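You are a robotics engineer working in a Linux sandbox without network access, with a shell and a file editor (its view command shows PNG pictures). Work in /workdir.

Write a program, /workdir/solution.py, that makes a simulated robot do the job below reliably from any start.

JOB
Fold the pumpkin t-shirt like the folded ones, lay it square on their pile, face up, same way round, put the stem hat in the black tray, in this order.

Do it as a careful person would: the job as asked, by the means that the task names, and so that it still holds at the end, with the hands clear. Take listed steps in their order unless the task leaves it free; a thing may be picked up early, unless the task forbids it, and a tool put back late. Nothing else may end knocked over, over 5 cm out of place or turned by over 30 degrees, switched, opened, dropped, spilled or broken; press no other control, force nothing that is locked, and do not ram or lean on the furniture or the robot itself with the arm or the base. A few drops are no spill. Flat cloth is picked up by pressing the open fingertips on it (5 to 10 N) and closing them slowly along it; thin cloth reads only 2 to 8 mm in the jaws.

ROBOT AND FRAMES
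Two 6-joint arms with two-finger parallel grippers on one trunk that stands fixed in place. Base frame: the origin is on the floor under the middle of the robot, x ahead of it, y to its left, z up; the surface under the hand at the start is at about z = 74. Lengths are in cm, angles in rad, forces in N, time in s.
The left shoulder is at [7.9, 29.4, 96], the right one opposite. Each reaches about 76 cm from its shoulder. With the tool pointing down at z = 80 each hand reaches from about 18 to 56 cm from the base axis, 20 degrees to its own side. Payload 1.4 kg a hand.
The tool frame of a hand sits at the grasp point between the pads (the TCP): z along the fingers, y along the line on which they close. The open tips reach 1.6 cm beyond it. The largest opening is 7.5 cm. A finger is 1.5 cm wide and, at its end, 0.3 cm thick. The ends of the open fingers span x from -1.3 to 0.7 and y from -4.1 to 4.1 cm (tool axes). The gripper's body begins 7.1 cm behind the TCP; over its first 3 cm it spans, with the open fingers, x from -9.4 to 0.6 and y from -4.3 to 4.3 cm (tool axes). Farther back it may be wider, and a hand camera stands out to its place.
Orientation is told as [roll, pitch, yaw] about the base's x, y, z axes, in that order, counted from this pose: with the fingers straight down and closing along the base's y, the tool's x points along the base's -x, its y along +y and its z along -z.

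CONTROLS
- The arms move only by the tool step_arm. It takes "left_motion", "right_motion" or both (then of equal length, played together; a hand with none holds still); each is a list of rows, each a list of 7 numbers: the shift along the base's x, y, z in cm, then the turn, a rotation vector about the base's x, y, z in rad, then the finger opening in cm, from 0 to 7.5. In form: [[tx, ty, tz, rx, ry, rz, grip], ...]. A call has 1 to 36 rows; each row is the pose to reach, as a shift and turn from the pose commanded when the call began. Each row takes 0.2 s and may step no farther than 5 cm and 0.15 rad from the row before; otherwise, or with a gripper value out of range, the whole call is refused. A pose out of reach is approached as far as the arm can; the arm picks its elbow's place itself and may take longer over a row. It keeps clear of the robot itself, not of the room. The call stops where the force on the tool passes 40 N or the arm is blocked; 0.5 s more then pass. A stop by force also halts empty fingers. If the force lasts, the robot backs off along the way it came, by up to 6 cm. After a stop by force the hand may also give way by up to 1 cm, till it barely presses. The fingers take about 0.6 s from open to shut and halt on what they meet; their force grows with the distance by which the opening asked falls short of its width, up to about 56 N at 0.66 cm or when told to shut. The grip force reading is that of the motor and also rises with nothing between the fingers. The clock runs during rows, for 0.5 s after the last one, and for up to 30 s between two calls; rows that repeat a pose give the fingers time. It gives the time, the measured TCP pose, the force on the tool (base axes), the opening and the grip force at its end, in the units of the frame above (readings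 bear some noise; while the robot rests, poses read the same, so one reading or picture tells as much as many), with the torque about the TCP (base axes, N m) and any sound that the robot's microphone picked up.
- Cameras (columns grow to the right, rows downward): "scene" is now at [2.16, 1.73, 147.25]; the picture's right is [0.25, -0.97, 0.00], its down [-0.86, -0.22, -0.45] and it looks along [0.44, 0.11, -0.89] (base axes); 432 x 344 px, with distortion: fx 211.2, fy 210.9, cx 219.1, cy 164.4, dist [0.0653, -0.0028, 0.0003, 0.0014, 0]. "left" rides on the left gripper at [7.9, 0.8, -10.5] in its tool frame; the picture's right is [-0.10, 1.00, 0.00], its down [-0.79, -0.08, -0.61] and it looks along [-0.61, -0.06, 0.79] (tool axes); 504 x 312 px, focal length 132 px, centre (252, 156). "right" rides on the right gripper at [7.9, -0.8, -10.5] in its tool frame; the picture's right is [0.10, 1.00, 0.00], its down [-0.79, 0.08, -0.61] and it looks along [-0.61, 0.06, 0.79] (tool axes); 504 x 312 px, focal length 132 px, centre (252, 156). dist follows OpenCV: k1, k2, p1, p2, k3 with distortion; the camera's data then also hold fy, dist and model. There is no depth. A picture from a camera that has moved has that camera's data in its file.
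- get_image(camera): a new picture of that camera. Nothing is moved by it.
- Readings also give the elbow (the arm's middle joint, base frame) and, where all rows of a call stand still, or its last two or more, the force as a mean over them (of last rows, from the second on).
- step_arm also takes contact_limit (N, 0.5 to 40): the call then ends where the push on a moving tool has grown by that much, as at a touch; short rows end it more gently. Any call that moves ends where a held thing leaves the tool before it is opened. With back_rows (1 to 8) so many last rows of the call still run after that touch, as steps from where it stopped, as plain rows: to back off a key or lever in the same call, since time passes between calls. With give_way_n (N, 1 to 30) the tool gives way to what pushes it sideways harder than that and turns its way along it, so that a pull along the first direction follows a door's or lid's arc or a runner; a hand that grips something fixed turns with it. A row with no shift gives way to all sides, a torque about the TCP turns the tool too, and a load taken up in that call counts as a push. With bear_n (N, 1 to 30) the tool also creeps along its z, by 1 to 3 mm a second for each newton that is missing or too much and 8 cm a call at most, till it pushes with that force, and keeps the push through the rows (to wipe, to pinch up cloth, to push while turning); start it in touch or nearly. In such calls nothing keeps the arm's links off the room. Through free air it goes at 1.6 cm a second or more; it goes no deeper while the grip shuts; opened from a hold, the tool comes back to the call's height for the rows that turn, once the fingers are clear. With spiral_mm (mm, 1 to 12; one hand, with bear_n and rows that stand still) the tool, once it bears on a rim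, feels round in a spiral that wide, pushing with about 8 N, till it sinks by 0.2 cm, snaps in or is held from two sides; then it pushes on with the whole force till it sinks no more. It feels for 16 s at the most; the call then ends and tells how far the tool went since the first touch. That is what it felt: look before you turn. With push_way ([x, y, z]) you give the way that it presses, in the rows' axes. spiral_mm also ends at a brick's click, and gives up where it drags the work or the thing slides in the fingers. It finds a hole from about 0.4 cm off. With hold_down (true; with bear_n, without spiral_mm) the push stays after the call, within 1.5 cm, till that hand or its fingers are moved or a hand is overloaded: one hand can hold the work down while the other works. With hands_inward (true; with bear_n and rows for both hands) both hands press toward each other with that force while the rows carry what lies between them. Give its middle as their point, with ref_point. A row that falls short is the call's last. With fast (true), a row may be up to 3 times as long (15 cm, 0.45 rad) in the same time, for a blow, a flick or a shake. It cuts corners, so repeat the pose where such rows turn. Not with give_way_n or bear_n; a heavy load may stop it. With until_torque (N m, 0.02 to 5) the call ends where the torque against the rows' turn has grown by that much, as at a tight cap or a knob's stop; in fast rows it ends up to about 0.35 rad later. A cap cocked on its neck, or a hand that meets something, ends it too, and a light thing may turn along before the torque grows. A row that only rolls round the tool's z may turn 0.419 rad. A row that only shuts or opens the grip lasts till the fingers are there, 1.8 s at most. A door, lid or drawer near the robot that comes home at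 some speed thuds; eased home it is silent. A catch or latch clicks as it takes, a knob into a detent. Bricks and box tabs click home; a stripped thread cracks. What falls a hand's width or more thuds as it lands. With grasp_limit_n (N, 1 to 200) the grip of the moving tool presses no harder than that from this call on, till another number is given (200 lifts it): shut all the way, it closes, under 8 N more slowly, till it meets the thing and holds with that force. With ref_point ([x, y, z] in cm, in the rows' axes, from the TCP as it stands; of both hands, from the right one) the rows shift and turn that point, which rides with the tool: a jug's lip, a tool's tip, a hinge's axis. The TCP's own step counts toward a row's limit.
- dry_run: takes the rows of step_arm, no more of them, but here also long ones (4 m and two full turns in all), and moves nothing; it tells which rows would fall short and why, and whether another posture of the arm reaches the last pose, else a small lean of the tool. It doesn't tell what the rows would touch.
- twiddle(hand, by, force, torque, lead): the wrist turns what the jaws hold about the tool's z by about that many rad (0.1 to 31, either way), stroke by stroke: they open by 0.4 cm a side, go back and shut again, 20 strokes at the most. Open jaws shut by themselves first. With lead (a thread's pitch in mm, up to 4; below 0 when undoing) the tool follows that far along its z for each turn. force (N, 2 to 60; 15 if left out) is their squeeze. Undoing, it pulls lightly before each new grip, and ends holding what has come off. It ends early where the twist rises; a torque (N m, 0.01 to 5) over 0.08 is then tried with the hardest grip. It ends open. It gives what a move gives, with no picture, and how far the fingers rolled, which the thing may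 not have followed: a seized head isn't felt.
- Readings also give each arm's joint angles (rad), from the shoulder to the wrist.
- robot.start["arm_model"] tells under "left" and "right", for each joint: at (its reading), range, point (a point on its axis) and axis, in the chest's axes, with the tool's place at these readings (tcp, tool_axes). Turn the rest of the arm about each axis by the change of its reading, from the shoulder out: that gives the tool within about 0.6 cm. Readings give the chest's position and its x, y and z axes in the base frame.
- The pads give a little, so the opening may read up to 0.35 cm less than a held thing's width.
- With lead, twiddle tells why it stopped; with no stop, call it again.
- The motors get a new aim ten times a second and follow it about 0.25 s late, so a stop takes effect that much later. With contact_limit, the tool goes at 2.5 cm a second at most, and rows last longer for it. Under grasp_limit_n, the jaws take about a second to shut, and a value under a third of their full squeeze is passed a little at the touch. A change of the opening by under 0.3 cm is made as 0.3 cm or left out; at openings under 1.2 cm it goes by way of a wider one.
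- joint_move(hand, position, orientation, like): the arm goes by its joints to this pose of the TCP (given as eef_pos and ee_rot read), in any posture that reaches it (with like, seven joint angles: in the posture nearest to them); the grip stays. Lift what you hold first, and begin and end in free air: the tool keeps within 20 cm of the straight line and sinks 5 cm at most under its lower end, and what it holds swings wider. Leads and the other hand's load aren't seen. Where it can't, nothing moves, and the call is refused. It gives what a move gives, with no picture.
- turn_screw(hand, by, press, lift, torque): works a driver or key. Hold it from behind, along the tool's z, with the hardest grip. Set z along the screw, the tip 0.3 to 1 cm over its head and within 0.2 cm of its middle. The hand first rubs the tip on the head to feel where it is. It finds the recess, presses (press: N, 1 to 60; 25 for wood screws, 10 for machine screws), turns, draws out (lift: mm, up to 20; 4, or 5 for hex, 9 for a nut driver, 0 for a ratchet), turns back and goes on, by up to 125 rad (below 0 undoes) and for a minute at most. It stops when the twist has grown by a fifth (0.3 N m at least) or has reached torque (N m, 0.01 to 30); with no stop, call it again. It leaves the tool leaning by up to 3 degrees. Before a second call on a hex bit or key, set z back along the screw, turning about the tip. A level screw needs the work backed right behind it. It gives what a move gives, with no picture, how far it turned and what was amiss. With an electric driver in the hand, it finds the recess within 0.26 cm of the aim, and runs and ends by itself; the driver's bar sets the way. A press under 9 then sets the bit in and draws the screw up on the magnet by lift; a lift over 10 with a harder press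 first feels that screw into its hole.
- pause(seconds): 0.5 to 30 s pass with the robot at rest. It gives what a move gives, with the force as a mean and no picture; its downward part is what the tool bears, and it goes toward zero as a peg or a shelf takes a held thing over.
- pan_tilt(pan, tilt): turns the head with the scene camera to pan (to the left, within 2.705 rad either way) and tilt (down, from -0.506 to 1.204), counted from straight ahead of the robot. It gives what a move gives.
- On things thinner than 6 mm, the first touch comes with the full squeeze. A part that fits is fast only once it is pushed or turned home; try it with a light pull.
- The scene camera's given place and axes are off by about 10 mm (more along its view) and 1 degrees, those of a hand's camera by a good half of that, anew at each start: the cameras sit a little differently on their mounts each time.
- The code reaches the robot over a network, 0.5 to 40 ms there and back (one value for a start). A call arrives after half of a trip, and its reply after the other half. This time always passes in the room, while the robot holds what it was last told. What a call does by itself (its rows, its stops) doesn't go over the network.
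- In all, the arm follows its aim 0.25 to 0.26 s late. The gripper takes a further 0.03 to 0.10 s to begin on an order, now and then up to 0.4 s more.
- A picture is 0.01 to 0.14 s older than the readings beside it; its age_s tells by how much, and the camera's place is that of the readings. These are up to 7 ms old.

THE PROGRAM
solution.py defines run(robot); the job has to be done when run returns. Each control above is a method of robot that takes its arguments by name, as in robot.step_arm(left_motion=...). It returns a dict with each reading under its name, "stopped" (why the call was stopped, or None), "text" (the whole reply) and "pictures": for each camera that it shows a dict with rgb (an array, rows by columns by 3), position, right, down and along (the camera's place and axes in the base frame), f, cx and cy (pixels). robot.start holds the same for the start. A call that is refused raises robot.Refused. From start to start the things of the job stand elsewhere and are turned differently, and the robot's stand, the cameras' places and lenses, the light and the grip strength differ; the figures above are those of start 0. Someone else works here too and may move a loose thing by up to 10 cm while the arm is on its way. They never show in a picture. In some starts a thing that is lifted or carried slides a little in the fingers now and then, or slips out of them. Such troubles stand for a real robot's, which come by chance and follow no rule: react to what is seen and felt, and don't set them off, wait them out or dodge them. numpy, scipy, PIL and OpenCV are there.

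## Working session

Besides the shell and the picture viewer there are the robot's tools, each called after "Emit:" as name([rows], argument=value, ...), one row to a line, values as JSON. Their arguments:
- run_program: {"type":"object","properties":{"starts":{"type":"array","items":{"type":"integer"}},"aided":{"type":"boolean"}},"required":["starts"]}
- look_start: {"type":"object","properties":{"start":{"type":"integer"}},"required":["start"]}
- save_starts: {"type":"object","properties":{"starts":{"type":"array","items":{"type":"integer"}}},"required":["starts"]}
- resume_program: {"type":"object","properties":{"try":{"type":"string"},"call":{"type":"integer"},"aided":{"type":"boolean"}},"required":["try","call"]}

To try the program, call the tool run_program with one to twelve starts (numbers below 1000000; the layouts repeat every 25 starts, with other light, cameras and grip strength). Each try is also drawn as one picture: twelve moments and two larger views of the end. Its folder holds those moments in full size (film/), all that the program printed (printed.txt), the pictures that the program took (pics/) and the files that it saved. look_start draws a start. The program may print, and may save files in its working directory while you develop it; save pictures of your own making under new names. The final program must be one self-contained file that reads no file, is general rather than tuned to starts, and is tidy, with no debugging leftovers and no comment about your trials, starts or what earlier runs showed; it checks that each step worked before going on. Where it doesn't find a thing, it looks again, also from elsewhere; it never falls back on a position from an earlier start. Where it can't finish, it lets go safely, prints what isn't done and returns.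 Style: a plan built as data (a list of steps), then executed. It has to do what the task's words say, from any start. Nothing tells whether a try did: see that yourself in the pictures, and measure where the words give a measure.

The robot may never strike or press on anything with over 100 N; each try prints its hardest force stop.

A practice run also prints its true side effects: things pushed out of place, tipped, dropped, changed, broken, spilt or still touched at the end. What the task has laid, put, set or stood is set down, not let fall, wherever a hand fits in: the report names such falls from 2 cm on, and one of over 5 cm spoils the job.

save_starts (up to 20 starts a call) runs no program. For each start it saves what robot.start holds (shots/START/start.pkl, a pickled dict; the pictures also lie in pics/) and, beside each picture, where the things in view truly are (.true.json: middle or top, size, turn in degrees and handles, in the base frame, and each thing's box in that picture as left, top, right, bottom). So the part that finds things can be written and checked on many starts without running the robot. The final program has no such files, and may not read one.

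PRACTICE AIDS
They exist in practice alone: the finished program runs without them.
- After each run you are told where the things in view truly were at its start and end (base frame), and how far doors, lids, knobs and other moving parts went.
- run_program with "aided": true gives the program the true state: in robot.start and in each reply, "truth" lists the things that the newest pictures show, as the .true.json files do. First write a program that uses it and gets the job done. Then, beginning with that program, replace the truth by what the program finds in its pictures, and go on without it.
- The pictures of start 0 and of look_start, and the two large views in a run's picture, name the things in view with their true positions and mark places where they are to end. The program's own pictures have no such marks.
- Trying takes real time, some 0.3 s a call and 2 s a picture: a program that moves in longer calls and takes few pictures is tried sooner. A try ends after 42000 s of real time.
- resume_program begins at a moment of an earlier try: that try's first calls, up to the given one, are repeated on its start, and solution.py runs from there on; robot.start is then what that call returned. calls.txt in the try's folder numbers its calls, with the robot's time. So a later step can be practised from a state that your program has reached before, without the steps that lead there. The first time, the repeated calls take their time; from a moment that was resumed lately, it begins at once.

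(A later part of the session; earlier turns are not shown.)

```bash
cd /workdir/dev; sed -n 1,400p p2.py
```

```text
# ---------------------------------------------------------------- handling cloth

SPREAD = 1.5    # how much farther apart hands side by side are than they read
STRETCH = 3.0   # how much farther apart they aim than they hold an edge
DRIFT = 0.55    # how far toward the leading hand an edge falls when they let it go


@dataclass
class Pinch:
    """Where and how a hand is to pinch up the edge of a cloth."""
    edge: np.ndarray        # a point of the edge
    inward: np.ndarray      # the way from there into the cloth
    axes: np.ndarray
    outline: np.ndarray     # to know the cloth by in the hand's pictures
    depth: float            # how far inside the edge the inner finger lands
    margin: float = 1.4     # how far outside it the outer finger lands
    thickness: float = 0.3
    rocking: float = 0.0    # degrees a cm of closing, to keep the outer finger down beside a stack
    leader: str = None      # the hand that judges the sideways place from above, if there are two
    push_back: float = None  # where layers lie stacked: how far to take back one that is in the way
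    view: float = 4.0       # how far round the edge's point the outline is matched
    floor: float = TABLE    # the table's height there, as the hand reads it
    shift: np.ndarray = field(default_factory=lambda: np.zeros(3))  # as the hand's camera finds it

    def pose(self, above, opening=None):
        middle = self.edge + self.shift + self.inward * (self.depth - self.margin) / 2
        return Pose(at_height(middle, self.floor + self.thickness + above), self.axes,
                    opening or min(self.depth + self.margin, 7.5))

    def sight(self, picture, size=None, search=3.5):
        shift, fit = match(picture, self.outline + self.shift, self.edge + self.shift,
                           (self.floor, self.floor + self.thickness), size or self.view, search)
        if fit < 0.5:
            raise Trouble("the cloth is not where it was seen")
        return shift

    def left_behind(self, picture):
        spot = self.edge + self.shift + 0.7 * self.inward
        return TopView(picture, self.floor + 0.2, spot, 0.8, 0.1).orange().mean() > 0.5


def closing(start, inward, rocking):
    """Rows that sweep the outer finger in while the inner one stays where it is."""
    count = np.ceil(start.grip / 0.8)
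    sweeps = start.grip * np.clip(np.arange(count + 4) / count, 0, 1)
    return [Pose(start.tip + inward * (sweep + 0.3 * (sweep == start.grip)) / 2,
                 leaned(start.axes, -inward, rocking * sweep), start.grip - sweep) for sweep in sweeps]


def sight_from_above(job, pinches, **window):
    shifts = {hand: pinch.sight(job.eyes.from_hand(hand), **window) for hand, pinch in pinches.items()}
    for hand, pinch in pinches.items():
        led = shifts.get(pinch.leader or hand, np.zeros(3))
        pinch.shift = pinch.shift + led + pinch.inward * ((shifts[hand] - led) @ pinch.inward)


def land_on_edges(job, pinches, force):
    """Set the open fingers down astride the edges, and again where the cameras show them off."""
    arms = job.arms
    arms.settle({hand: [pinch.pose(3, 5.5)] for hand, pinch in pinches.items()}, step=4)
    sight_from_above(job, pinches)
    arms.settle({hand: [pinch.pose(2.5), pinch.pose(1.1)] for hand, pinch in pinches.items()})
    off = list(pinches)
    for tries_left in (2, 1, 0):
        arms.press(off, force)
        for hand in off:
            pinch = pinches[hand]
            pinch.floor = arms.pose(hand).finger_tips()[:, 2].min()
            pinch.shift = pinch.shift + pinch.sight(job.eyes.from_hand(hand))
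        aims = arms.apart({hand: pinch.pose(0).tip + arms.lag(hand) for hand, pinch in pinches.items()})
        misses = {}
        for hand, aim in aims.items():
            short, aside = Frame(arms.aim[hand].tip, heading(pinches[hand].inward)).local(aim)
            if not (-0.6 < short < 0.35 and abs(aside) < 0.4 * len(pinches) + 0.3):
                misses[hand] = (aim - arms.aim[hand].tip) * LEVEL
        if not (misses and tries_left):
            return
        clear = {hand: (SAG - arms.lag(hand)[2] + 1.5) * UP for hand in misses}
        arms.nudge({hand: [clear[hand], clear[hand] + miss, clear[hand] + miss - 0.7 * UP]
                    for hand, miss in misses.items()})
        off = list(misses)


def missed_layers(job, pinches):
    """Raise the pinched edges for a look under them. Gives the hands that left the lowest layer lying."""
    raised = {hand: 1.7 * UP + 1.5 * pinch.inward for hand, pinch in pinches.items()}
    job.arms.nudge({hand: [shift] * 2 for hand, shift in raised.items()})
    missed = [hand for hand, pinch in pinches.items() if pinch.left_behind(job.eyes.from_hand(hand))]
    job.arms.nudge({hand: [(hand in missed) * pinch.push_back * pinch.inward - raised[hand]]
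                    for hand, pinch in pinches.items()})
    return missed


def pinch_up(job, pinches, force):
    """Pinch up edges of the cloth. Gives the pose in which each hand shut."""
    arms, shut = job.arms, {}
    for hand, pinch in pinches.items():
        pinch.floor = table_reading(hand, pinch.edge)
    arms.come({hand: pinch.pose(8, 5.5) for hand, pinch in pinches.items()})
    sight_from_above(job, pinches, size=7, search=5.5)
    for _ in range(4):
        land_on_edges(job, pinches, force)
        arms.bear({hand: closing(arms.aim[hand], pinch.inward, pinch.rocking)
                   for hand, pinch in pinches.items()}, force)
        shut.update({hand: arms.pose(hand) for hand in pinches})
        arms.lift({hand: UP + 0.3 * pinch.inward for hand, pinch in pinches.items()})
        stacked = {hand: pinch for hand, pinch in pinches.items()
                   if arms.holds(hand) and pinch.push_back is not None}
        missed = missed_layers(job, stacked) if stacked else []
        pinches = {hand: pinch for hand, pinch in pinches.items() if hand in missed or not arms.holds(hand)}
        if not pinches:
            return shut
        arms.move({hand: [Pose(grip=5.5)] * 3 for hand in pinches})
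        for hand, pinch in pinches.items():
            pinch.depth += 0.2
            pinch.axes = leaned(pinch.axes, -pinch.inward, 3 if hand in missed else -2)
    raise Trouble("the fingers do not get hold of the cloth")


def release(arms, hands, onward, way):
    """Open a little along a way of (on, up, opening, lean back), so that the edge falls flat."""
    paths = {}
    for hand in hands:
        tip, axes, _ = arms.aim[hand]
        path = [Pose(tip + on * onward + up * UP, leaned(axes, -onward, back), grip)
                for on, up, grip, back in way]
        paths[hand] = path + [Pose(path[-1].tip - 4 * path[-1].axes[:, 2])]
    arms.move(paths, step=1.5)


def dropping(stroke):
    """A release that lets the edge fall while the fingers move on."""
    return [(0.3, 0, 1.5, 0), (0.8, 0, 2.5, 0), (stroke, 0.5, 2.5, 0), (stroke, 2, 2.5, 0)]


def wiping(stroke):
    """A release that strokes the gathered cloth out flat."""
    return [(0.4, 0, 1.7, 0), (1.1, -0.2, 3.2, 1), (1.7, -0.3, 4.2, 3), (2.9, -0.6, 4.2, 8),
            (stroke + 0.9, -0.6, 4.2, 18), (stroke + 1.4, 2, 4.2, 18)]


def check_hold(arms, hands):
    if not all(arms.holds(hand) for hand in hands):
        raise Trouble("the cloth slipped out of the fingers")


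def swing(arms, hand, end, axes, height, bow=np.zeros((5, 3))):
    """Carry a pinched edge over in an arc, bowed sideways by the given offsets."""
    start, way = arms.pose(hand), []
    for share in np.linspace(0, 1, 15)[1:]:
        tip = (start.tip + (end - start.tip) * (1 - np.cos(np.pi * share)) / 2
               + UP * (height * np.sin(np.pi * share) + arms.lag(hand)[2])
               + [np.interp(share, (0, 0.3, 0.55, 0.8, 1), offsets) for offsets in bow.T])
        way.append(Pose(tip, blend(arms.aim[hand].axes, axes, min(1, 2 * share))))
    arms.move({hand: way + way[-1:]}, step=2.6, turn=0.13)
    check_hold(arms, [hand])


class Pair:
    """Both hands side by side, each at its own distance from the axis of a frame on the table.

    The arms read a place differently, so each has its own copy of the frame. The arm nearer to its
    shoulder is the stiffer and truer one: it leads sideways, and the other keeps a held edge taut.
    """

    def __init__(self, job, frames, aside, gap, thickness=0.0):
        self.arms, self.eyes = job.arms, job.eyes
        self.frames, self.aside, self.gap = frames, aside, gap
        self.thickness = thickness      # of the thinner of the two holds, as the jaws shut on it

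    @property
    def leader(self):
        return nearer_hand(self.frames["left"].origin)

    @property
    def frame(self):
        return self.frames[self.leader]

    def shift(self, by):
        self.frames = {hand: frame.shifted(by) for hand, frame in self.frames.items()}

    def carry(self, way, step=2.5):
        """Go along a way of (u, height, pitch)."""
        paths, across = {hand: [] for hand in SIDES}, self.frame.v
        for u, z, pitch in way:
            tips = {hand: frame.at(u, self.aside[hand], z) + self.arms.lag(hand)
                    for hand, frame in self.frames.items()}
            for hand, side in SIDES.items():
                tip = tips[hand] + (table_reading(hand, tips[hand]) - TABLE) * UP
                if hand != self.leader:
                    tip = tip + across * ((tips[self.leader] - tip) @ across + side * self.gap)
                paths[hand].append(Pose(tip, paired(hand, tip, self.frame.deg, pitch)))
        self.arms.move(paths, step=step, turn=0.13)

    def sight(self, outline, corner, thickness, **window):
        """Move the frames to where the hand cameras find an outline, each by the corner on its side."""
        shifts = {}
        for hand, side in SIDES.items():
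            frame = self.frames[hand]
            spot = frame.at(corner[0], side * corner[1])
            floor = table_reading(hand, spot)
            shift, fit = match(self.eyes.from_hand(hand), frame.polygon(outline), spot,
                               (floor, floor + thickness), **window)
            if fit > 0.5:
                shifts[hand] = shift
        for hand in SIDES:
            shift = shifts.get(hand, next(iter(shifts.values()), np.zeros(3)))
            self.frames[hand] = self.frames[hand].shifted(shift)

    def centre(self):
        """Where the two hands find the cloth at different places sideways, go halfway between them."""
        off = {hand: frame.local(self.arms.pose(hand).tip)[1] - self.aside[hand]
               for hand, frame in self.frames.items()}
        excess = np.mean(list(off.values())) - off[self.leader] + SIDES[self.leader] * DRIFT
        self.shift(-np.clip(excess, -1.5, 1.5) * self.frame.v)

    def let_fall(self, way, sense=1):
        """Release the edge along the frame's heading, or against it, and take the hands apart."""
        release(self.arms, SIDES, sense * self.frame.u, way)
        self.arms.nudge({hand: [6 * side * self.frame.v + 3 * UP - 3 * self.frame.u]
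                         for hand, side in SIDES.items()})


def take_edge(job, frame, outline, spot, force, tilt, **settings):
    """Pinch up an edge that runs across a frame, at a spot (u, v) and at its mirror image."""
    leader = nearer_hand(frame.origin)
    edges = {hand: frame.at(spot[0], side * spot[1]) for hand, side in SIDES.items()}
    pinches = {hand: Pinch(edge, frame.u, paired(hand, edge, frame.deg, -tilt), frame.polygon(outline),
                           leader=leader, **settings) for hand, edge in edges.items()}
    for hand, side in SIDES.items():
        if hand != leader:
            pinches[hand].shift = -side * SPREAD * frame.v
    shut = pinch_up(job, pinches, force)
    frames = {hand: frame.shifted(pinch.shift) for hand, pinch in pinches.items()}
    aside = {hand: frames[hand].local(shut[hand].tip)[1] for hand in SIDES}
    return Pair(job, frames, aside, distance(shut["left"].tip, shut["right"].tip) + STRETCH,
                min(pose.grip for pose in shut.values()))


def drag(arms, starts, ways, force, catch_ups=0):
    """Press the open fingers on the cloth and take it along ways of (shift, tool axes)."""
    arms.come({hand: start.raised(6) for hand, start in starts.items()})
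    arms.settle({hand: [start.raised(1.4)] for hand, start in starts.items()})
    arms.press(list(starts), force)
    goals = {hand: arms.pose(hand).tip + way[-1][0] for hand, way in ways.items()}
    pressing = {"step": 0.8, "turn": 0.13, "bear_n": force, "push_way": [0, 0, -1]}
    arms.move({hand: [Pose(arms.aim[hand].tip + shift, axes) for shift, axes in way + way[-1:]]
               for hand, way in ways.items()}, **pressing)
    for _ in range(catch_ups):
        behind = {hand: [(goal - arms.pose(hand).tip) * LEVEL] * 2 for hand, goal in goals.items()}
        if np.linalg.norm(list(behind.values()), axis=-1).max() > 0.4:
            arms.nudge(behind, **pressing)
    arms.lift(dict.fromkeys(starts, 3 * UP))
    arms.nudge({hand: [UP - 4 * arms.aim[hand].axes[:, 2]] for hand in starts})


def slide(arms, frames, height, shift, by, force):
    """Shift and turn folded cloth with a hand on either side, ahead of its middle so as to pull it."""
    starts, ways, aside = {}, {}, PAIR_GAP / 2 + 0.3
    for hand, side in SIDES.items():
        frame = frames[hand]
        first, last = Frame(frame.origin, frame.deg - by / 2), Frame(frame.origin + shift, frame.deg + by / 2)
        ahead = np.clip(1.5 * shift @ frame.u, -2.5, 2.5)
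        tip, end = first.at(ahead, side * aside, height), last.at(ahead, side * (aside + 0.2), height)
        starts[hand] = Pose(tip, paired(hand, tip, first.deg), 2)
        ways[hand] = [(end - tip, paired(hand, end, last.deg))]
    drag(arms, starts, ways, force, catch_ups=3)


def crosswise(hand, tip, yaw):
    """Tool axes that close across a heading, leaning back to reach, or forward to clear the plate."""
    forward = (PLATE_EDGE + 10.5 - tip[0]) * 4.5
    if forward > 0:
        return leaned(upright(yaw), direction(yaw), min(forward, 33))
    return least_lean(hand, tip, yaw, -direction(yaw))


# ---------------------------------------------------------------- the steps

HALF_WIDTH = 9.0                            # of the folded shirt
SLEEVE_GRIP = (29.6, 22.5)                  # where on its edge a sleeve is pinched
SLEEVE_DEPTH, SLEEVE_TILT = 2.3, 3          # how deep that pinch is, and how far the hand leans outward
SLEEVE_ARC = 6.6                            # how high the sleeve is swung
SLEEVE_BOW = (0, -3, -2, 2, 1.5)            # toward the hem first, so that its corner goes over too
SLEEVE_DROP = {1: 2.8, -1: 3.8}             # how high it is let go, by side
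SLEEVE_TRAVEL = {("left", 1): (-1.0, 19.8),     # along and across the shirt, by hand and side
                 ("left", -1): (-0.4, 20.3),
                 ("right", -1): (-1.5, 19.8)}
EASY_REACH = {"left": 53.5, "right": 62.5}  # to the right sleeve's tip, and to where that tip is to go
HEM_CLEAR = 25.3                            # the least x at which hands side by side can work
HEM_APEX = (20.5, 19.5)                     # x and height to which the hem is lifted
HEM_SHORT, HEM_DROP = 5.7, 2.4              # how far short of the nape and how high it is let go
TURN = 190                                  # of the hand, for a half turn of the packet under it
SHOULDER_GRIP = (0.3, 5.8)                  # where the packet's open end is pinched
GRIP_DEPTHS = (7.2, 7.9, 8.5)               # of that pinch, attempt by attempt
ALL_LAYERS = 0.58                           # the least that shoulders and hem together read in the jaws
LAY_START, LAY_ASIDE = -12.3, -0.9          # where the hanging packet is lowered, from the pile's middle
LAY_DROP = 6.5                              # how high its open end is let go
FACE_PLACE = (-0.5, 0.6)                    # of the print, beyond the pile's, when their edges match best


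class Job:
    """The robot, and what its scene camera has shown so far."""

    def __init__(self, robot):
        self.arms = Arms(robot)
        self.eyes = Eyes(robot, self.arms)
        self.attempts = 0           # at the present step
        self.bias = np.zeros(3)     # from where the scene camera sees a thing to where the hands find it
        self.shirt = None           # frame of the shirt, at the middle of its hem
        self.cloth = None           # the patch that it covers
        self.scale = 1.0            # from widths in the scene camera's pictures to true ones
        self.turned = False
        self.pile = None            # the patch of the pile
        self.pile_frames = None     # where each hand finds the pile
        self.pair = None            # the hands, while they hold the folded shirt
        self.gathered = None        # how much of its length they have gathered up
        self.laid = None            # frame of the shirt on the pile
        self.tray = self.hat = None

    def see_shirt(self):
        """Find the shirt again, whichever of its sides are folded in by now."""
        def finder(picture):
            patch = nearest(cloth_patches(picture, 0.5), self.shirt.at(20, 0))
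            if patch is None or patch.area < 450:
                return None
            frame, share = max((fit_outline(picture, patch, shirt_outline(folded), self.shirt)
                                for folded in ((), (1,), (1, -1))), key=lambda fit: fit[1])
            return (frame, patch) if share > 0.4 else None

        self.shirt, self.cloth = self.eyes.find("shirt", finder)

    def hem_width(self):
        """The shirt's width near its hem, which shows past an arm that holds a sleeve."""
        patch = nearest(cloth_patches(self.eyes.picture("scene"), 0.5), self.shirt.at(12, 0))
        return self.scale * width_near_hem(self.shirt, patch) if patch else 0

    def see_packet(self):
        def finder(picture):
            patches = [patch for patch in cloth_patches(picture, 1.3)
                       if distance(patch.centre, self.pile.centre) > 12]
            patch = nearest(patches, self.cloth.centre)
            return patch and patch.boxed(20)

        self.cloth = self.eyes.find("shirt", finder)

    def outermost(self, side, first=-5, last=45):
        """The point (u, v) of the shirt's edge that lies farthest to one side, in a stretch of u."""
        u, v = self.shirt.local(self.cloth.outline)
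        index = np.argmax(np.where((first < u) & (u < last), side * v, -99))
        return u[index], v[index]


def survey(job):
    job.shirt, job.cloth = job.eyes.find("shirt", find_spread_shirt)
    job.scale = 2 * HEM_CORNER[1] / width_near_hem(job.shirt, job.cloth)
    job.pile = job.eyes.find("pile", lambda picture: find_pile(picture, job.cloth.centre))


def calibrate(job):
    """Over the bright shirt the dark finger tips show where each hand's camera sits."""
    spots = {hand: job.shirt.at(11, 9 * side, 7) for hand, side in SIDES.items()}
    job.arms.come({hand: Pose(tip, least_lean(hand, tip, 0), 5.5) for hand, tip in spots.items()})
    for hand in SIDES:
        error = mount_error(job.eyes.picture(hand), job.arms.pose(hand))
        if error is not None:
            job.eyes.mount[hand] = error


def side_is_in(job, side):
    job.see_shirt()
    return side * job.outermost(side, first=14)[1] < HALF_WIDTH + 4.5


def overreach(job):
    """By how much the fold of the right side lies beyond each hand's easy reach."""
    (u, v), shirt = SLEEVE_GRIP, job.shirt.shifted(job.bias)
    spots = {"left": shirt.at(u, -v), "right": shirt.at(u, 0)}
    return {hand: reach(hand, spot) - EASY_REACH[hand] for hand, spot in spots.items()}


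def pull(job, spot, by):
    """Press on the shirt at a spot (u, v) and draw it along its length."""
    shirt = job.shirt.shifted(job.bias)
    tip, shift = shirt.at(*spot, 0.6), by * shirt.u
    axes = crosswise("left", tip + shift, shirt.deg)
    drag(job.arms, {"left": Pose(tip, axes, 4.5)}, {"left": [(shift, axes)]}, 6)
    job.shirt = job.shirt.shifted(shift)
    job.see_shirt()


def draw_nearer(job):
    room = job.eyes.find("mat", partial(room_before_hem, shirt=job.shirt))
    if min(overreach(job).values()) > 0.5 and room > 1.2:
        pull(job, (5, -1), -room - 0.4)


def fold_side(job, side):
```

```bash
cd /workdir/dev; sed -n 400,740p p2.py; cat debug.py
```

```text
def fold_side(job, side):
    """Take the sleeve by its tip over to the middle; the whole side follows it."""
    if side * job.outermost(side)[1] < SLEEVE_TIP[1] - 3:
        return tuck(job, side, job.outermost(side, first=14))
    (u, v), shirt = SLEEVE_GRIP, job.shirt.shifted(job.bias)
    edge, hand = shirt.at(u, side * v), "left" if side > 0 else min(SIDES, key=overreach(job).get)
    axes = crosswise(hand, edge, shirt.deg)
    pinch = Pinch(edge, -side * shirt.v, leaned(axes, side * shirt.v, SLEEVE_TILT),
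                  shirt.polygon(shirt_outline()), SLEEVE_DEPTH)
    shut = pinch_up(job, {hand: pinch}, 5)[hand]
    if side > 0:
        job.bias = job.bias + pinch.shift
    onward, across = SLEEVE_TRAVEL[hand, side]
    end = shut.tip + onward * shirt.u + across * pinch.inward
    end[2] = table_reading(hand, end) + SLEEVE_DROP[side]
    farthest = end + max(SLEEVE_BOW) * shirt.u
    if not reaches(hand, farthest, axes):
        axes = least_lean(hand, farthest, shirt.deg, spare=2.5)
    swing(job.arms, hand, end, axes, SLEEVE_ARC, np.outer(SLEEVE_BOW, shirt.u))
    for most in (2.6, 1.5, 1):
        excess = job.hem_width() - HALF_WIDTH - (HEM_CORNER[1] if side > 0 else HALF_WIDTH)
        if excess < 0.4:
            break
        job.arms.nudge({hand: [min(excess, most) * (0.6 * shirt.u + 0.8 * pinch.inward)] * 2}, step=0.8)
    release(job.arms, [hand], pinch.inward, dropping(SLEEVE_DEPTH + 1.2))


def hem_is_clear(job):
    return (job.shirt.origin + job.bias)[0] > HEM_CLEAR - 1.2


def pull_out(job):
    pull(job, (35.3, 0), HEM_CLEAR + 0.5 - (job.shirt.origin + job.bias)[0])


def stray_corners(job):
    """The hem's corners that stand out beyond the straight line of their side's fold."""
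    strays = []
    for side in (1, -1):
        line = np.polyfit(*np.array([job.outermost(side, u - 1, u + 1) for u in range(17, 35, 2)]).T, 1)
        u, v = job.outermost(side, last=12)
        if side * (v - np.polyval(line, u)) > 2.2 or side * v > HALF_WIDTH + 3:
            strays.append((side, (u, v)))
    return strays


def tuck(job, side, point):
    """Turn in a point that sticks out on one side."""
    shirt, (u, v) = job.shirt.shifted(job.bias), point
    edge, across = shirt.at(max(u, 1.5), v), -side * shirt.v
    hand = nearer_hand(shirt.at(u, v / 2))
    pinch = Pinch(edge, across, crosswise(hand, edge, shirt.deg), job.cloth.outline + job.bias, 2.3)
    shut = pinch_up(job, {hand: pinch}, 5)[hand]
    if u < 12:
        end, height = shirt.at(1.5, side * 5.3) + pinch.shift, 5
    else:
        excess = side * v - HALF_WIDTH
        end, height = shut.tip + (2 * excess - 4.5) * across, 0.6 * excess
    end[2] = table_reading(hand, end) + 2
    swing(job.arms, hand, end, crosswise(hand, end, shirt.deg), height)
    release(job.arms, [hand], across, dropping(2))


def tuck_corner(job):
    tuck(job, *stray_corners(job)[0])
    job.see_shirt()


def fold_across(job):
    """Lift the hem till the shirt slides within reach, then lay it just short of the collar."""
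    shirt = job.shirt.shifted(job.bias)
    left, right = (job.outermost(side, last=3)[1] for side in (1, -1))
    hem, half = shirt.shifted(shirt.v * (left + right) / 2), (left - right) / 2 + 0.2
    pair = take_edge(job, hem, [(0, half), (20, half), (20, -half), (0, -half)], (0, half - 2.4), 6,
                     tilt=9, depth=2.4, thickness=0.7, push_back=0, view=6)
    job.bias = job.bias + pair.frame.origin - hem.origin
    pair.shift(shirt.origin - hem.origin)
    back = HEM_APEX[0] - pair.frame.origin[0]
    pair.carry([(2.5, 6, 0), (1.5, 11, -5), (back, HEM_APEX[1], -10)])
    check_hold(job.arms, SIDES)
    pair.shift(pair.frame.u * (back + 44.5 - HEM_APEX[1] - NAPE[0]))
    end = NAPE[0] - HEM_SHORT
    for stop, search in (((end - 10, 13, -5), 5.0), ((end - 3.5, 5.2, 0), 3.0)):
        pair.carry([stop])
        pair.sight(shirt_outline((1, -1)), (38.5, 7.5), 0.6, size=search + 1, search=search)
    pair.centre()
    pair.carry([(end - 1.5, HEM_DROP + 0.8, 0)] + [(end, HEM_DROP, 0)] * 2, 2)
    pair.let_fall(dropping(2))


def is_packet(job):
    job.see_packet()
    return job.cloth.length < 26


def is_turned(job):
    """The end with the sloping shoulders, which is the less filled one, faces the robot."""
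    u, _ = job.cloth.frame.local(job.cloth.points)
    return job.turned and np.sum(u < u.min() + 2) < 1.2 * np.sum(u > u.max() - 2)


def turn_packet(job):
    """Press on the packet's middle and turn it on the table; it stays a little behind the hand."""
    packet = job.cloth.frame.shifted(job.bias)
    by = -TURN - packet.deg
    yaw = heading(packet.origin - SHOULDER["left"]) - by / 2
    shift = vec(41, job.pile.centre[1] + job.bias[1] + 31.5, TABLE) - packet.origin
    way = [(shift * share, upright(yaw + by * share)) for share in (0.25, 0.5, 0.75, 1)]
    drag(job.arms, {"left": Pose(packet.at(0, 0, 2), upright(yaw), 7.4)}, {"left": way}, 10)
    job.turned = True
    job.arms.move({"left": [Pose(job.arms.aim["left"].tip + 3 * UP, upright(yaw + by / 2))]})
    job.see_packet()


def is_straight(job):
    return abs(job.cloth.frame.deg) < 10 + 4 * job.attempts


def straighten_packet(job):
    frame = Frame(job.cloth.frame.origin + job.bias, 0)
    slide(job.arms, dict.fromkeys(SIDES, frame), 2, np.zeros(3), -1.1 * job.cloth.frame.deg, 5)
    job.see_packet()


def measure_pile(job):
    """Find the pile's far corners with the hands where they will end up laying the shirt."""
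    job.pile = job.eyes.find("pile", lambda picture: find_pile(picture, job.pile.centre))
    frame = job.pile.frame.shifted(job.bias + job.pile.frame.u)
    pair = Pair(job, dict.fromkeys(SIDES, frame), {hand: 6.5 * side for hand, side in SIDES.items()}, 12)
    spots = {hand: frame.at(2, 8 * side, 12) for hand, side in SIDES.items()}
    job.arms.come({hand: Pose(tip, paired(hand, tip, frame.deg), 4) for hand, tip in spots.items()})
    for _ in range(2):
        pair.carry([(4.5, LAY_DROP + 0.7, 8)], 4)
        pair.sight(PILE_OUTLINE, (8.5, 7.5), PILE_HEIGHT - 0.5)
    job.pile_frames = pair.frames
    job.arms.rise(SIDES, 88)


def take_packet(job):
    """Gather the shoulders, which stick out from under the hem, into one grip with the hem."""
    packet, length = job.cloth.frame.shifted(job.bias), job.cloth.length
    outline = [(NECK_POINT[0] - u, v) for u, v in shirt_outline((1, -1))]
    job.gathered = depth = GRIP_DEPTHS[job.attempts] + np.clip(0.5 * (length - 21), -0.3, 0.4)
    margin = min(0.3, 7.5 - depth)
    job.pair = take_edge(job, packet.shifted(-packet.u * (length / 2 + 0.5)), outline, SHOULDER_GRIP, 6,
                         tilt=24 - 2.5 * (depth + margin), rocking=2.5, depth=depth, margin=margin,
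                         push_back=1.5)
    if job.pair.thickness < ALL_LAYERS and not job.attempts:
        job.pair.let_fall(wiping(depth - 1), sense=-1)
        raise Trouble("the hem is not in the grip")
    job.pair.carry([(depth + 1, 5, 0)])
    check_hold(job.arms, SIDES)


def lay_on_pile(job):
    """Let the packet hang from its open end, and lay it over away from the robot."""
    pair = job.pair
    lifting = [(2.5, 11, 0), (4, 16, 0), (5, 20, -5), (5, 22, -5)]
    pair.carry([(job.gathered + on, up, pitch) for on, up, pitch in lifting])
    start = max(LAY_START, PLATE_EDGE + 2.3 - job.pile_frames["right"].origin[0])
    aside, run = LAY_ASIDE - 0.3 * (start - LAY_START), job.cloth.length - job.gathered + 1.1
    pair.frames = {hand: frame.shifted(aside * frame.v) for hand, frame in job.pile_frames.items()}
    pair.carry([(start + 5, 22, -5), (start, 21, -3)])
    check_hold(job.arms, SIDES)
    for curve in ([(0, 0.7, 3), (0.15, 0.62, 3), (0.45, 0.48, 3), (0.77, 0.22, 5)],
                  [(0.95, 0.05, 8), (1, 0, 8), (1, 0, 8)]):
        pair.carry([(start + on * run, LAY_DROP + up * run, pitch) for on, up, pitch in curve], 2)
    pair.let_fall(wiping(job.gathered + 0.4))


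def is_square(job):
    """The shirt's print lies over the place where that of the pile showed."""
    def finder(picture):
        stack = nearest(cloth_patches(picture, LAID_HEIGHT), job.pile.centre)
        if stack and stack.shows_face:
            frame, likeness = match_face(job.pile, stack)
            return (frame, stack.boxed(0)) if likeness > 0.7 else None

    face, stack = job.eyes.find("shirt's face", finder)
    if stack.fill < 0.92 and stack.width > 22:
        raise Trouble("a part of the shirt hangs off the pile")
    job.laid = face.shifted(face.origin - face.at(*FACE_PLACE))
    pile, slack = job.pile.frame, 1 + 0.3 * job.attempts
    return distance(job.laid.origin, pile.origin) < 1.2 * slack and abs(job.laid.deg - pile.deg) < 6.5 * slack


def square_up(job):
    """Slide the shirt into place. The right hand keeps off the pile's edge, where it would drag the pile."""
    pile = job.pile.frame
    shift, by = pile.origin - job.laid.origin, pile.deg - job.laid.deg
    inward = (max(shift @ pile.v, 0) / 2 + 0.3) * pile.v
    frames = {hand: frame.shifted(inward - shift) for hand, frame in job.pile_frames.items()}
    slide(job.arms, frames, LAID_HEIGHT, 1.05 * shift, 0.85 * by, 4)


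def stem_grip(job, hand, place, leans=range(20, 50, 2)):
    """The tool's axes and lean for holding the hat at a place, with its camera clear of the pile."""
    straight = heading(place - SHOULDER[hand])
    for swerve in sorted(range(-60, 61, 10), key=abs):
        for lean in leans:
            axes = leaned(upright(straight + swerve), -direction(straight + swerve), lean)
            tip = on_stem(place, axes).tip
            camera = tip + axes @ CAMERA_CORNER
            beside = np.abs(job.pile_frames[hand].local(camera)).max() > HALF_WIDTH + 6
            if reaches(hand, tip, axes) and (beside or camera[2] > place[2] + LAID_HEIGHT + 1.3):
                return axes, lean
    return None, None


def on_stem(place, axes, grip=None, onward=0.0):
    beyond, height = STEM_GRIP
    return Pose(place + (beyond + onward) * unit(axes[:, 2] * LEVEL) + height * UP, axes, grip)


def hover_over_hat(job, hand):
    """Close in on the hat by the hand's camera, following it if it has been moved."""
    hat = job.hat + job.bias
    axes, lean = stem_grip(job, hand, hat)
    job.arms.come({hand: on_stem(hat, axes, 7).raised(12)})
    for height in (12, 4.5, 4.5, 4.5, 4.5):
        job.arms.settle({hand: [on_stem(hat, axes).raised(height)] * 2})
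        seen = find_hat(job.eyes.from_hand(hand), hat, close=True)
        if seen is None:
            raise Trouble("the hat is not where it was seen")
        moved, hat = distance(seen, hat), seen
        if height < 12 and moved < 0.8:
            break
        if moved > 2.5:
            axes, lean = stem_grip(job, hand, hat)
            if axes is None:
                raise Trouble(f"the hat is out of the {hand} hand's reach")
    return hat, axes, lean


def take_hat(job, hand, hat, axes):
    """Take the hat by its stem. Gives how much higher than planned the fingers hold it."""
    arms = job.arms
    arms.settle({hand: [on_stem(hat, axes, 5.5).raised(1.5)]})
    for onward in (0, 0.6, -0.6):
        grip = on_stem(hat, axes, 5.5, onward)
        arms.arrive(hand, grip)
        arms.move({hand: [Pose(grip=0)]}, grasp_limit_n=15)
        higher = arms.pose(hand).tip[2] - grip.tip[2]
        arms.nudge({hand: [HAT_CARRY * UP]}, step=1.5)
        if arms.holds(hand, 0.5):
            return higher
        arms.move({hand: [Pose(grip=5.5)] * 3})
    raise Trouble("the fingers missed the hat")


def move_hat(job):
    """Set the hat in the tray or, with the left hand, down where the right one reaches it."""
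    arms = job.arms
    hand = next((hand for hand in ("right", "left") if stem_grip(job, hand, job.hat + job.bias)[1]), None)
    if hand is None:
        raise Trouble("the hat is out of reach")
    hat, axes, lean = hover_over_hat(job, hand)
    place, floor = (job.tray.origin + job.bias, TRAY_FLOOR) if hand == "right" else (HANDOVER, 0)
    place = at_height(place, hat[2] + table_reading(hand, place) - table_reading(hand, hat))
    end_axes, _ = stem_grip(job, hand, place, [lean])
    if end_axes is None:
        raise Trouble("the tray is out of reach")
    down = floor + take_hat(job, hand, hat, axes)
    for within in (12, 3):
        arms.settle({hand: [on_stem(place, end_axes).raised(down + HAT_CARRY)]}, step=2, turn=0.1)
        tray = hand == "right" and find_tray(job.eyes.from_hand(hand), place, within)
        if tray:
            place = at_height(tray.origin, place[2])
    if not arms.holds(hand, 0.5):
        raise Trouble("the hat slipped out of the fingers")
    arms.settle({hand: [on_stem(place, end_axes).raised(down + 2)]}, step=2)
    arms.settle({hand: [on_stem(place, end_axes).raised(down - 0.2)] * 2}, step=0.7)
    arms.move({hand: [Pose(grip=5)] * 3}, grasp_limit_n=200)
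    arms.nudge({hand: [4 * UP, 13 * UP]})


def hat_is_in_tray(job):
    job.tray = job.eyes.find("tray", find_tray)
    job.hat = job.eyes.find("hat", lambda picture: find_hat(picture, job.tray.origin))
    return np.abs(job.tray.local(job.hat)).max() < 2.8


# ---------------------------------------------------------------- the plan

Step = namedtuple("Step", "name act done tries", defaults=(None, 2))

PLAN = [
    Step("find the shirt and the pile", survey),
    Step("check the hand cameras", calibrate),
    Step("fold the left side in", partial(fold_side, side=1), partial(side_is_in, side=1), 3),
    Step("draw the right sleeve within easy reach", draw_nearer),
    Step("fold the right side in", partial(fold_side, side=-1), partial(side_is_in, side=-1), 3),
    Step("pull the hem clear of the robot", pull_out, hem_is_clear, 3),
    Step("turn the hem corners in", tuck_corner, lambda job: not stray_corners(job), 3),
    Step("fold the hem up to the collar", fold_across, is_packet),
    Step("turn the folded shirt round", turn_packet, is_turned),
    Step("set it straight", straighten_packet, is_straight, 3),
    Step("measure the pile", measure_pile),
    Step("take the folded shirt by its open end", take_packet, tries=len(GRIP_DEPTHS)),
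    Step("lay it on the pile", lay_on_pile, tries=1),
    Step("set it square on the pile", square_up, is_square, 3),
    Step("put the hat in the tray", move_hat, hat_is_in_tray, 6),
]


def let_go(arms):
    """Set down whatever the hands hold, open them and raise them."""
    holding = [hand for hand in SIDES if arms.holds(hand)]
    if holding:
        arms.move({hand: [Pose(at_height(arms.aim[hand].tip, TABLE + 2))] for hand in holding},
                  contact_limit=10)
        arms.move({hand: [Pose(grip=5)] * 3 for hand in holding}, grasp_limit_n=200)
    arms.rise(SIDES, 88)


def carry_out(job, step):
    """Act till the step's check finds it done; a step without one checks itself as it goes."""
    for attempts in range(step.tries + 1):
        job.attempts = attempts
        try:
            if step.done and step.done(job):
                return True
            if attempts < step.tries:
                step.act(job)
                if not step.done:
                    return True
        except (Trouble, job.arms.robot.Refused) as trouble:
            print(f"Trouble in '{step.name}': {trouble}")
            with suppress(Trouble, job.arms.robot.Refused):
                let_go(job.arms)
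    return False


def run(robot):
    job = Job(robot)
    for index, step in enumerate(PLAN):
        if not carry_out(job, step):
            print("Not done:", "; ".join(step.name for step in PLAN[index:]))
            break
    with suppress(Trouble, robot.Refused):
        job.arms.park()


# ================= development only =================
import os, re, pickle, glob
_m = re.search(r'(\d+)_start(\d+)', os.getcwd())
RUN, START = (int(_m[1]), int(_m[2])) if _m else (0, int(os.environ.get('START', 0)))
_LOG = open('log.txt', 'w')
np.set_printoptions(precision=2, suppress=True, linewidth=200)
def log(*a): print(*a, file=_LOG, flush=True)
class D: step = 0; calls = 0; count = {}; resume = None; stop = 99; tag = ''; truth = []
def _caller():
    import sys
    f = sys._getframe(2); names = []
    while f:
        if f.f_code.co_name not in ('move', 'play', 'bear', 'call', 'settle', 'nudge', '<dictcomp>', '<listcomp>', '<genexpr>', 'picture', 'from_hand'): names.append(f.f_code.co_name)
        f = f.f_back
    return names[0]
class Proxy:
    def __init__(s, robot): s._r = robot; s.start = robot.start; s.Refused = robot.Refused; s.last = robot.start
    def __getattr__(s, name):
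        def call(**kw):
            D.calls += 1
            r = getattr(s._r, name)(**kw)
            if name == 'step_arm':
                s.last = r; out = f"{D.calls} [{r['time_s']:.0f}] {_caller()}"
                for h in SIDES:
                    if h + '_motion' in kw:
                        R = Rotation.from_euler('xyz', r[h + '_ee_rot']).as_matrix() @ POINTING_DOWN
                        out += f" {h[0]}{np.round(r[h + '_eef_pos'] + R @ TIP, 1)}{np.degrees(r[h + '_ee_rot']).round().astype(int)} F{np.round(r[h + '_force']).astype(int)} o{r[h + '_opening']}/{r[h + '_finger_force']:.0f}"
                log(re.sub(r'\[ +', '[', re.sub(' +', ' ', out)), ('STOP ' + str(r['stopped'])[:100]) if r['stopped'] else '')
                for line in r['text'].split('\n'):
                    if not re.match(r'(time_s|left_|right_|chest|head|stopped|stops so|(left|right) joints allow)', line): log('  !!', line[:160])
            if name == 'get_image':
                cam = kw['camera']; key = f"{D.step}{cam[0]}"; D.count[key] = D.count.get(key, -1) + 1
                data = (r['pictures'][cam], {k: v for k, v in r.items() if k != 'pictures'}, {k: v for k, v in s.last.items() if k != 'pictures'})
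                for n in [f"{key}{D.count[key]}"] + [f"S{D.step}"] * (cam == 'scene'): pickle.dump(data, open(f'p_{n}.pkl', 'wb'))
                D.truth = r.get('truth') or []
                T = [t for t in D.truth if t['name'] == ('stem hat' if D.step == len(PLAN) - 1 else 'pumpkin t-shirt')]
                log(f"{D.calls} pic {key}{D.count[key]}", *(([T[0]['own_corners'], T[0]['neck'], T[0]['top_z']] if 'neck' in T[0] else [T[0]['centre'], T[0]['tilt']]) if T else []))
            return r
        return call
def _logged(name, show):
    f = globals()[name]
    def g(*a, **k):
        r = f(*a, **k); log('  >', name, show(r, a)); return r
    globals()[name] = g
_logged('match', lambda r, a: f"{r[0][:2]} q{r[1]:.2f} at {(a[2] + r[0])[:2]}")
_logged('mount_error', lambda r, a: r); _logged('find_hat', lambda r, a: r); _logged('take_edge', lambda r, a: np.array([r.gap, *r.aside.values()])); _logged('find_tray', lambda r, a: r and r.origin[:2])
def _plain(v):
    if isinstance(v, (Frame, Patch)): return ('@', type(v).__name__, _plain(vars(v)))
    if isinstance(v, Pose): return ('@', 'Pose', v._asdict())
    return {k: _plain(x) for k, x in v.items()} if isinstance(v, dict) else v
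def _rich(v):
    if isinstance(v, tuple) and v and isinstance(v[0], str) and v[0] == '@':
        if v[1] == 'Pose': return Pose(**v[2])
        o = object.__new__(globals()[v[1]]); vars(o).update(_rich(v[2])); return o
    return {k: _rich(x) for k, x in v.items()} if isinstance(v, dict) else v
def peek(job, *cams):
    for c in cams: job.eyes.picture(c)
_carry_out = carry_out
def carry_out(job, step):
    D.step = PLAN.index(step)
    if D.step > D.stop: return True
    if D.resume:
        if D.step < D.resume[1]: return True
        st = _rich(pickle.load(open(f'/workdir/runs/{D.resume[0]:03d}_start{START}/state{D.resume[-1]}.pkl', 'rb'))); D.resume = None
        job.arms.aim = st.pop('aim'); job.eyes.mount = st.pop('mount'); job.eyes.gains = st.pop('gains'); job.eyes.head = st.pop('head'); D.calls = st.pop('calls'); vars(job).update(st)
    st = {k: v for k, v in vars(job).items() if k not in ('arms', 'eyes', 'pair')}
    pickle.dump(_plain(dict(st, aim=job.arms.aim, mount=job.eyes.mount, gains=job.eyes.gains, head=job.eyes.head, calls=D.calls)), open(f'state{D.step}.pkl', 'wb'))
    log(f"== {D.step} {step.name} (call {D.calls}) bias {job.bias[:2]}")
    ok = _carry_out(job, step)
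    if D.step == 13: log('  > square:', ok); ok = True
    c = job.cloth
    if c is not None: log('  > after:', ok, 'shirt', job.shirt.origin[:2], round(job.shirt.deg, 1), *(('box', c.frame.origin[:2], c.frame.deg, np.array([c.length, c.width, c.fill])) if c.frame else ('out', np.array(job.outermost(1)), np.array(job.outermost(-1)))))
    return ok
_print = print
def print(*a, **k):
    if 'file' not in k: log('  PRINT', *a)
    _print(*a, **k)
_run = run
def run(robot):
    _run(Proxy(robot))
    if D.stop < 99: robot.pan_tilt(pan=2.6, tilt=-.4)
_release = release
def release(arms, hands, *a):
    for h in list(hands)[:1]: arms.robot.get_image(camera=h)
    _release(arms, hands, *a)
    for h in list(hands)[:1]: arms.robot.get_image(camera=h)
_check_hold = check_hold
def check_hold(arms, hands):
    for h in hands if len(hands) > 1 else (): arms.robot.get_image(camera=h)
    _check_hold(arms, hands)
_logged('missed_layers', lambda r, a: r)
_logged('match_face', lambda r, a: f"shift {np.array(a[0].frame.local(r[0].origin))} turn {r[0].deg - a[0].frame.deg} q{r[1]:.2f}")
_hem_width = Job.hem_width
def hem_width(self):
    w = _hem_width(self); log(f'  > hem_width {w:.2f}'); return w
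Job.hem_width = hem_width
_logged('overreach', lambda r, a: np.array(list(r.values()))); _logged('room_before_hem', lambda r, a: r)
```

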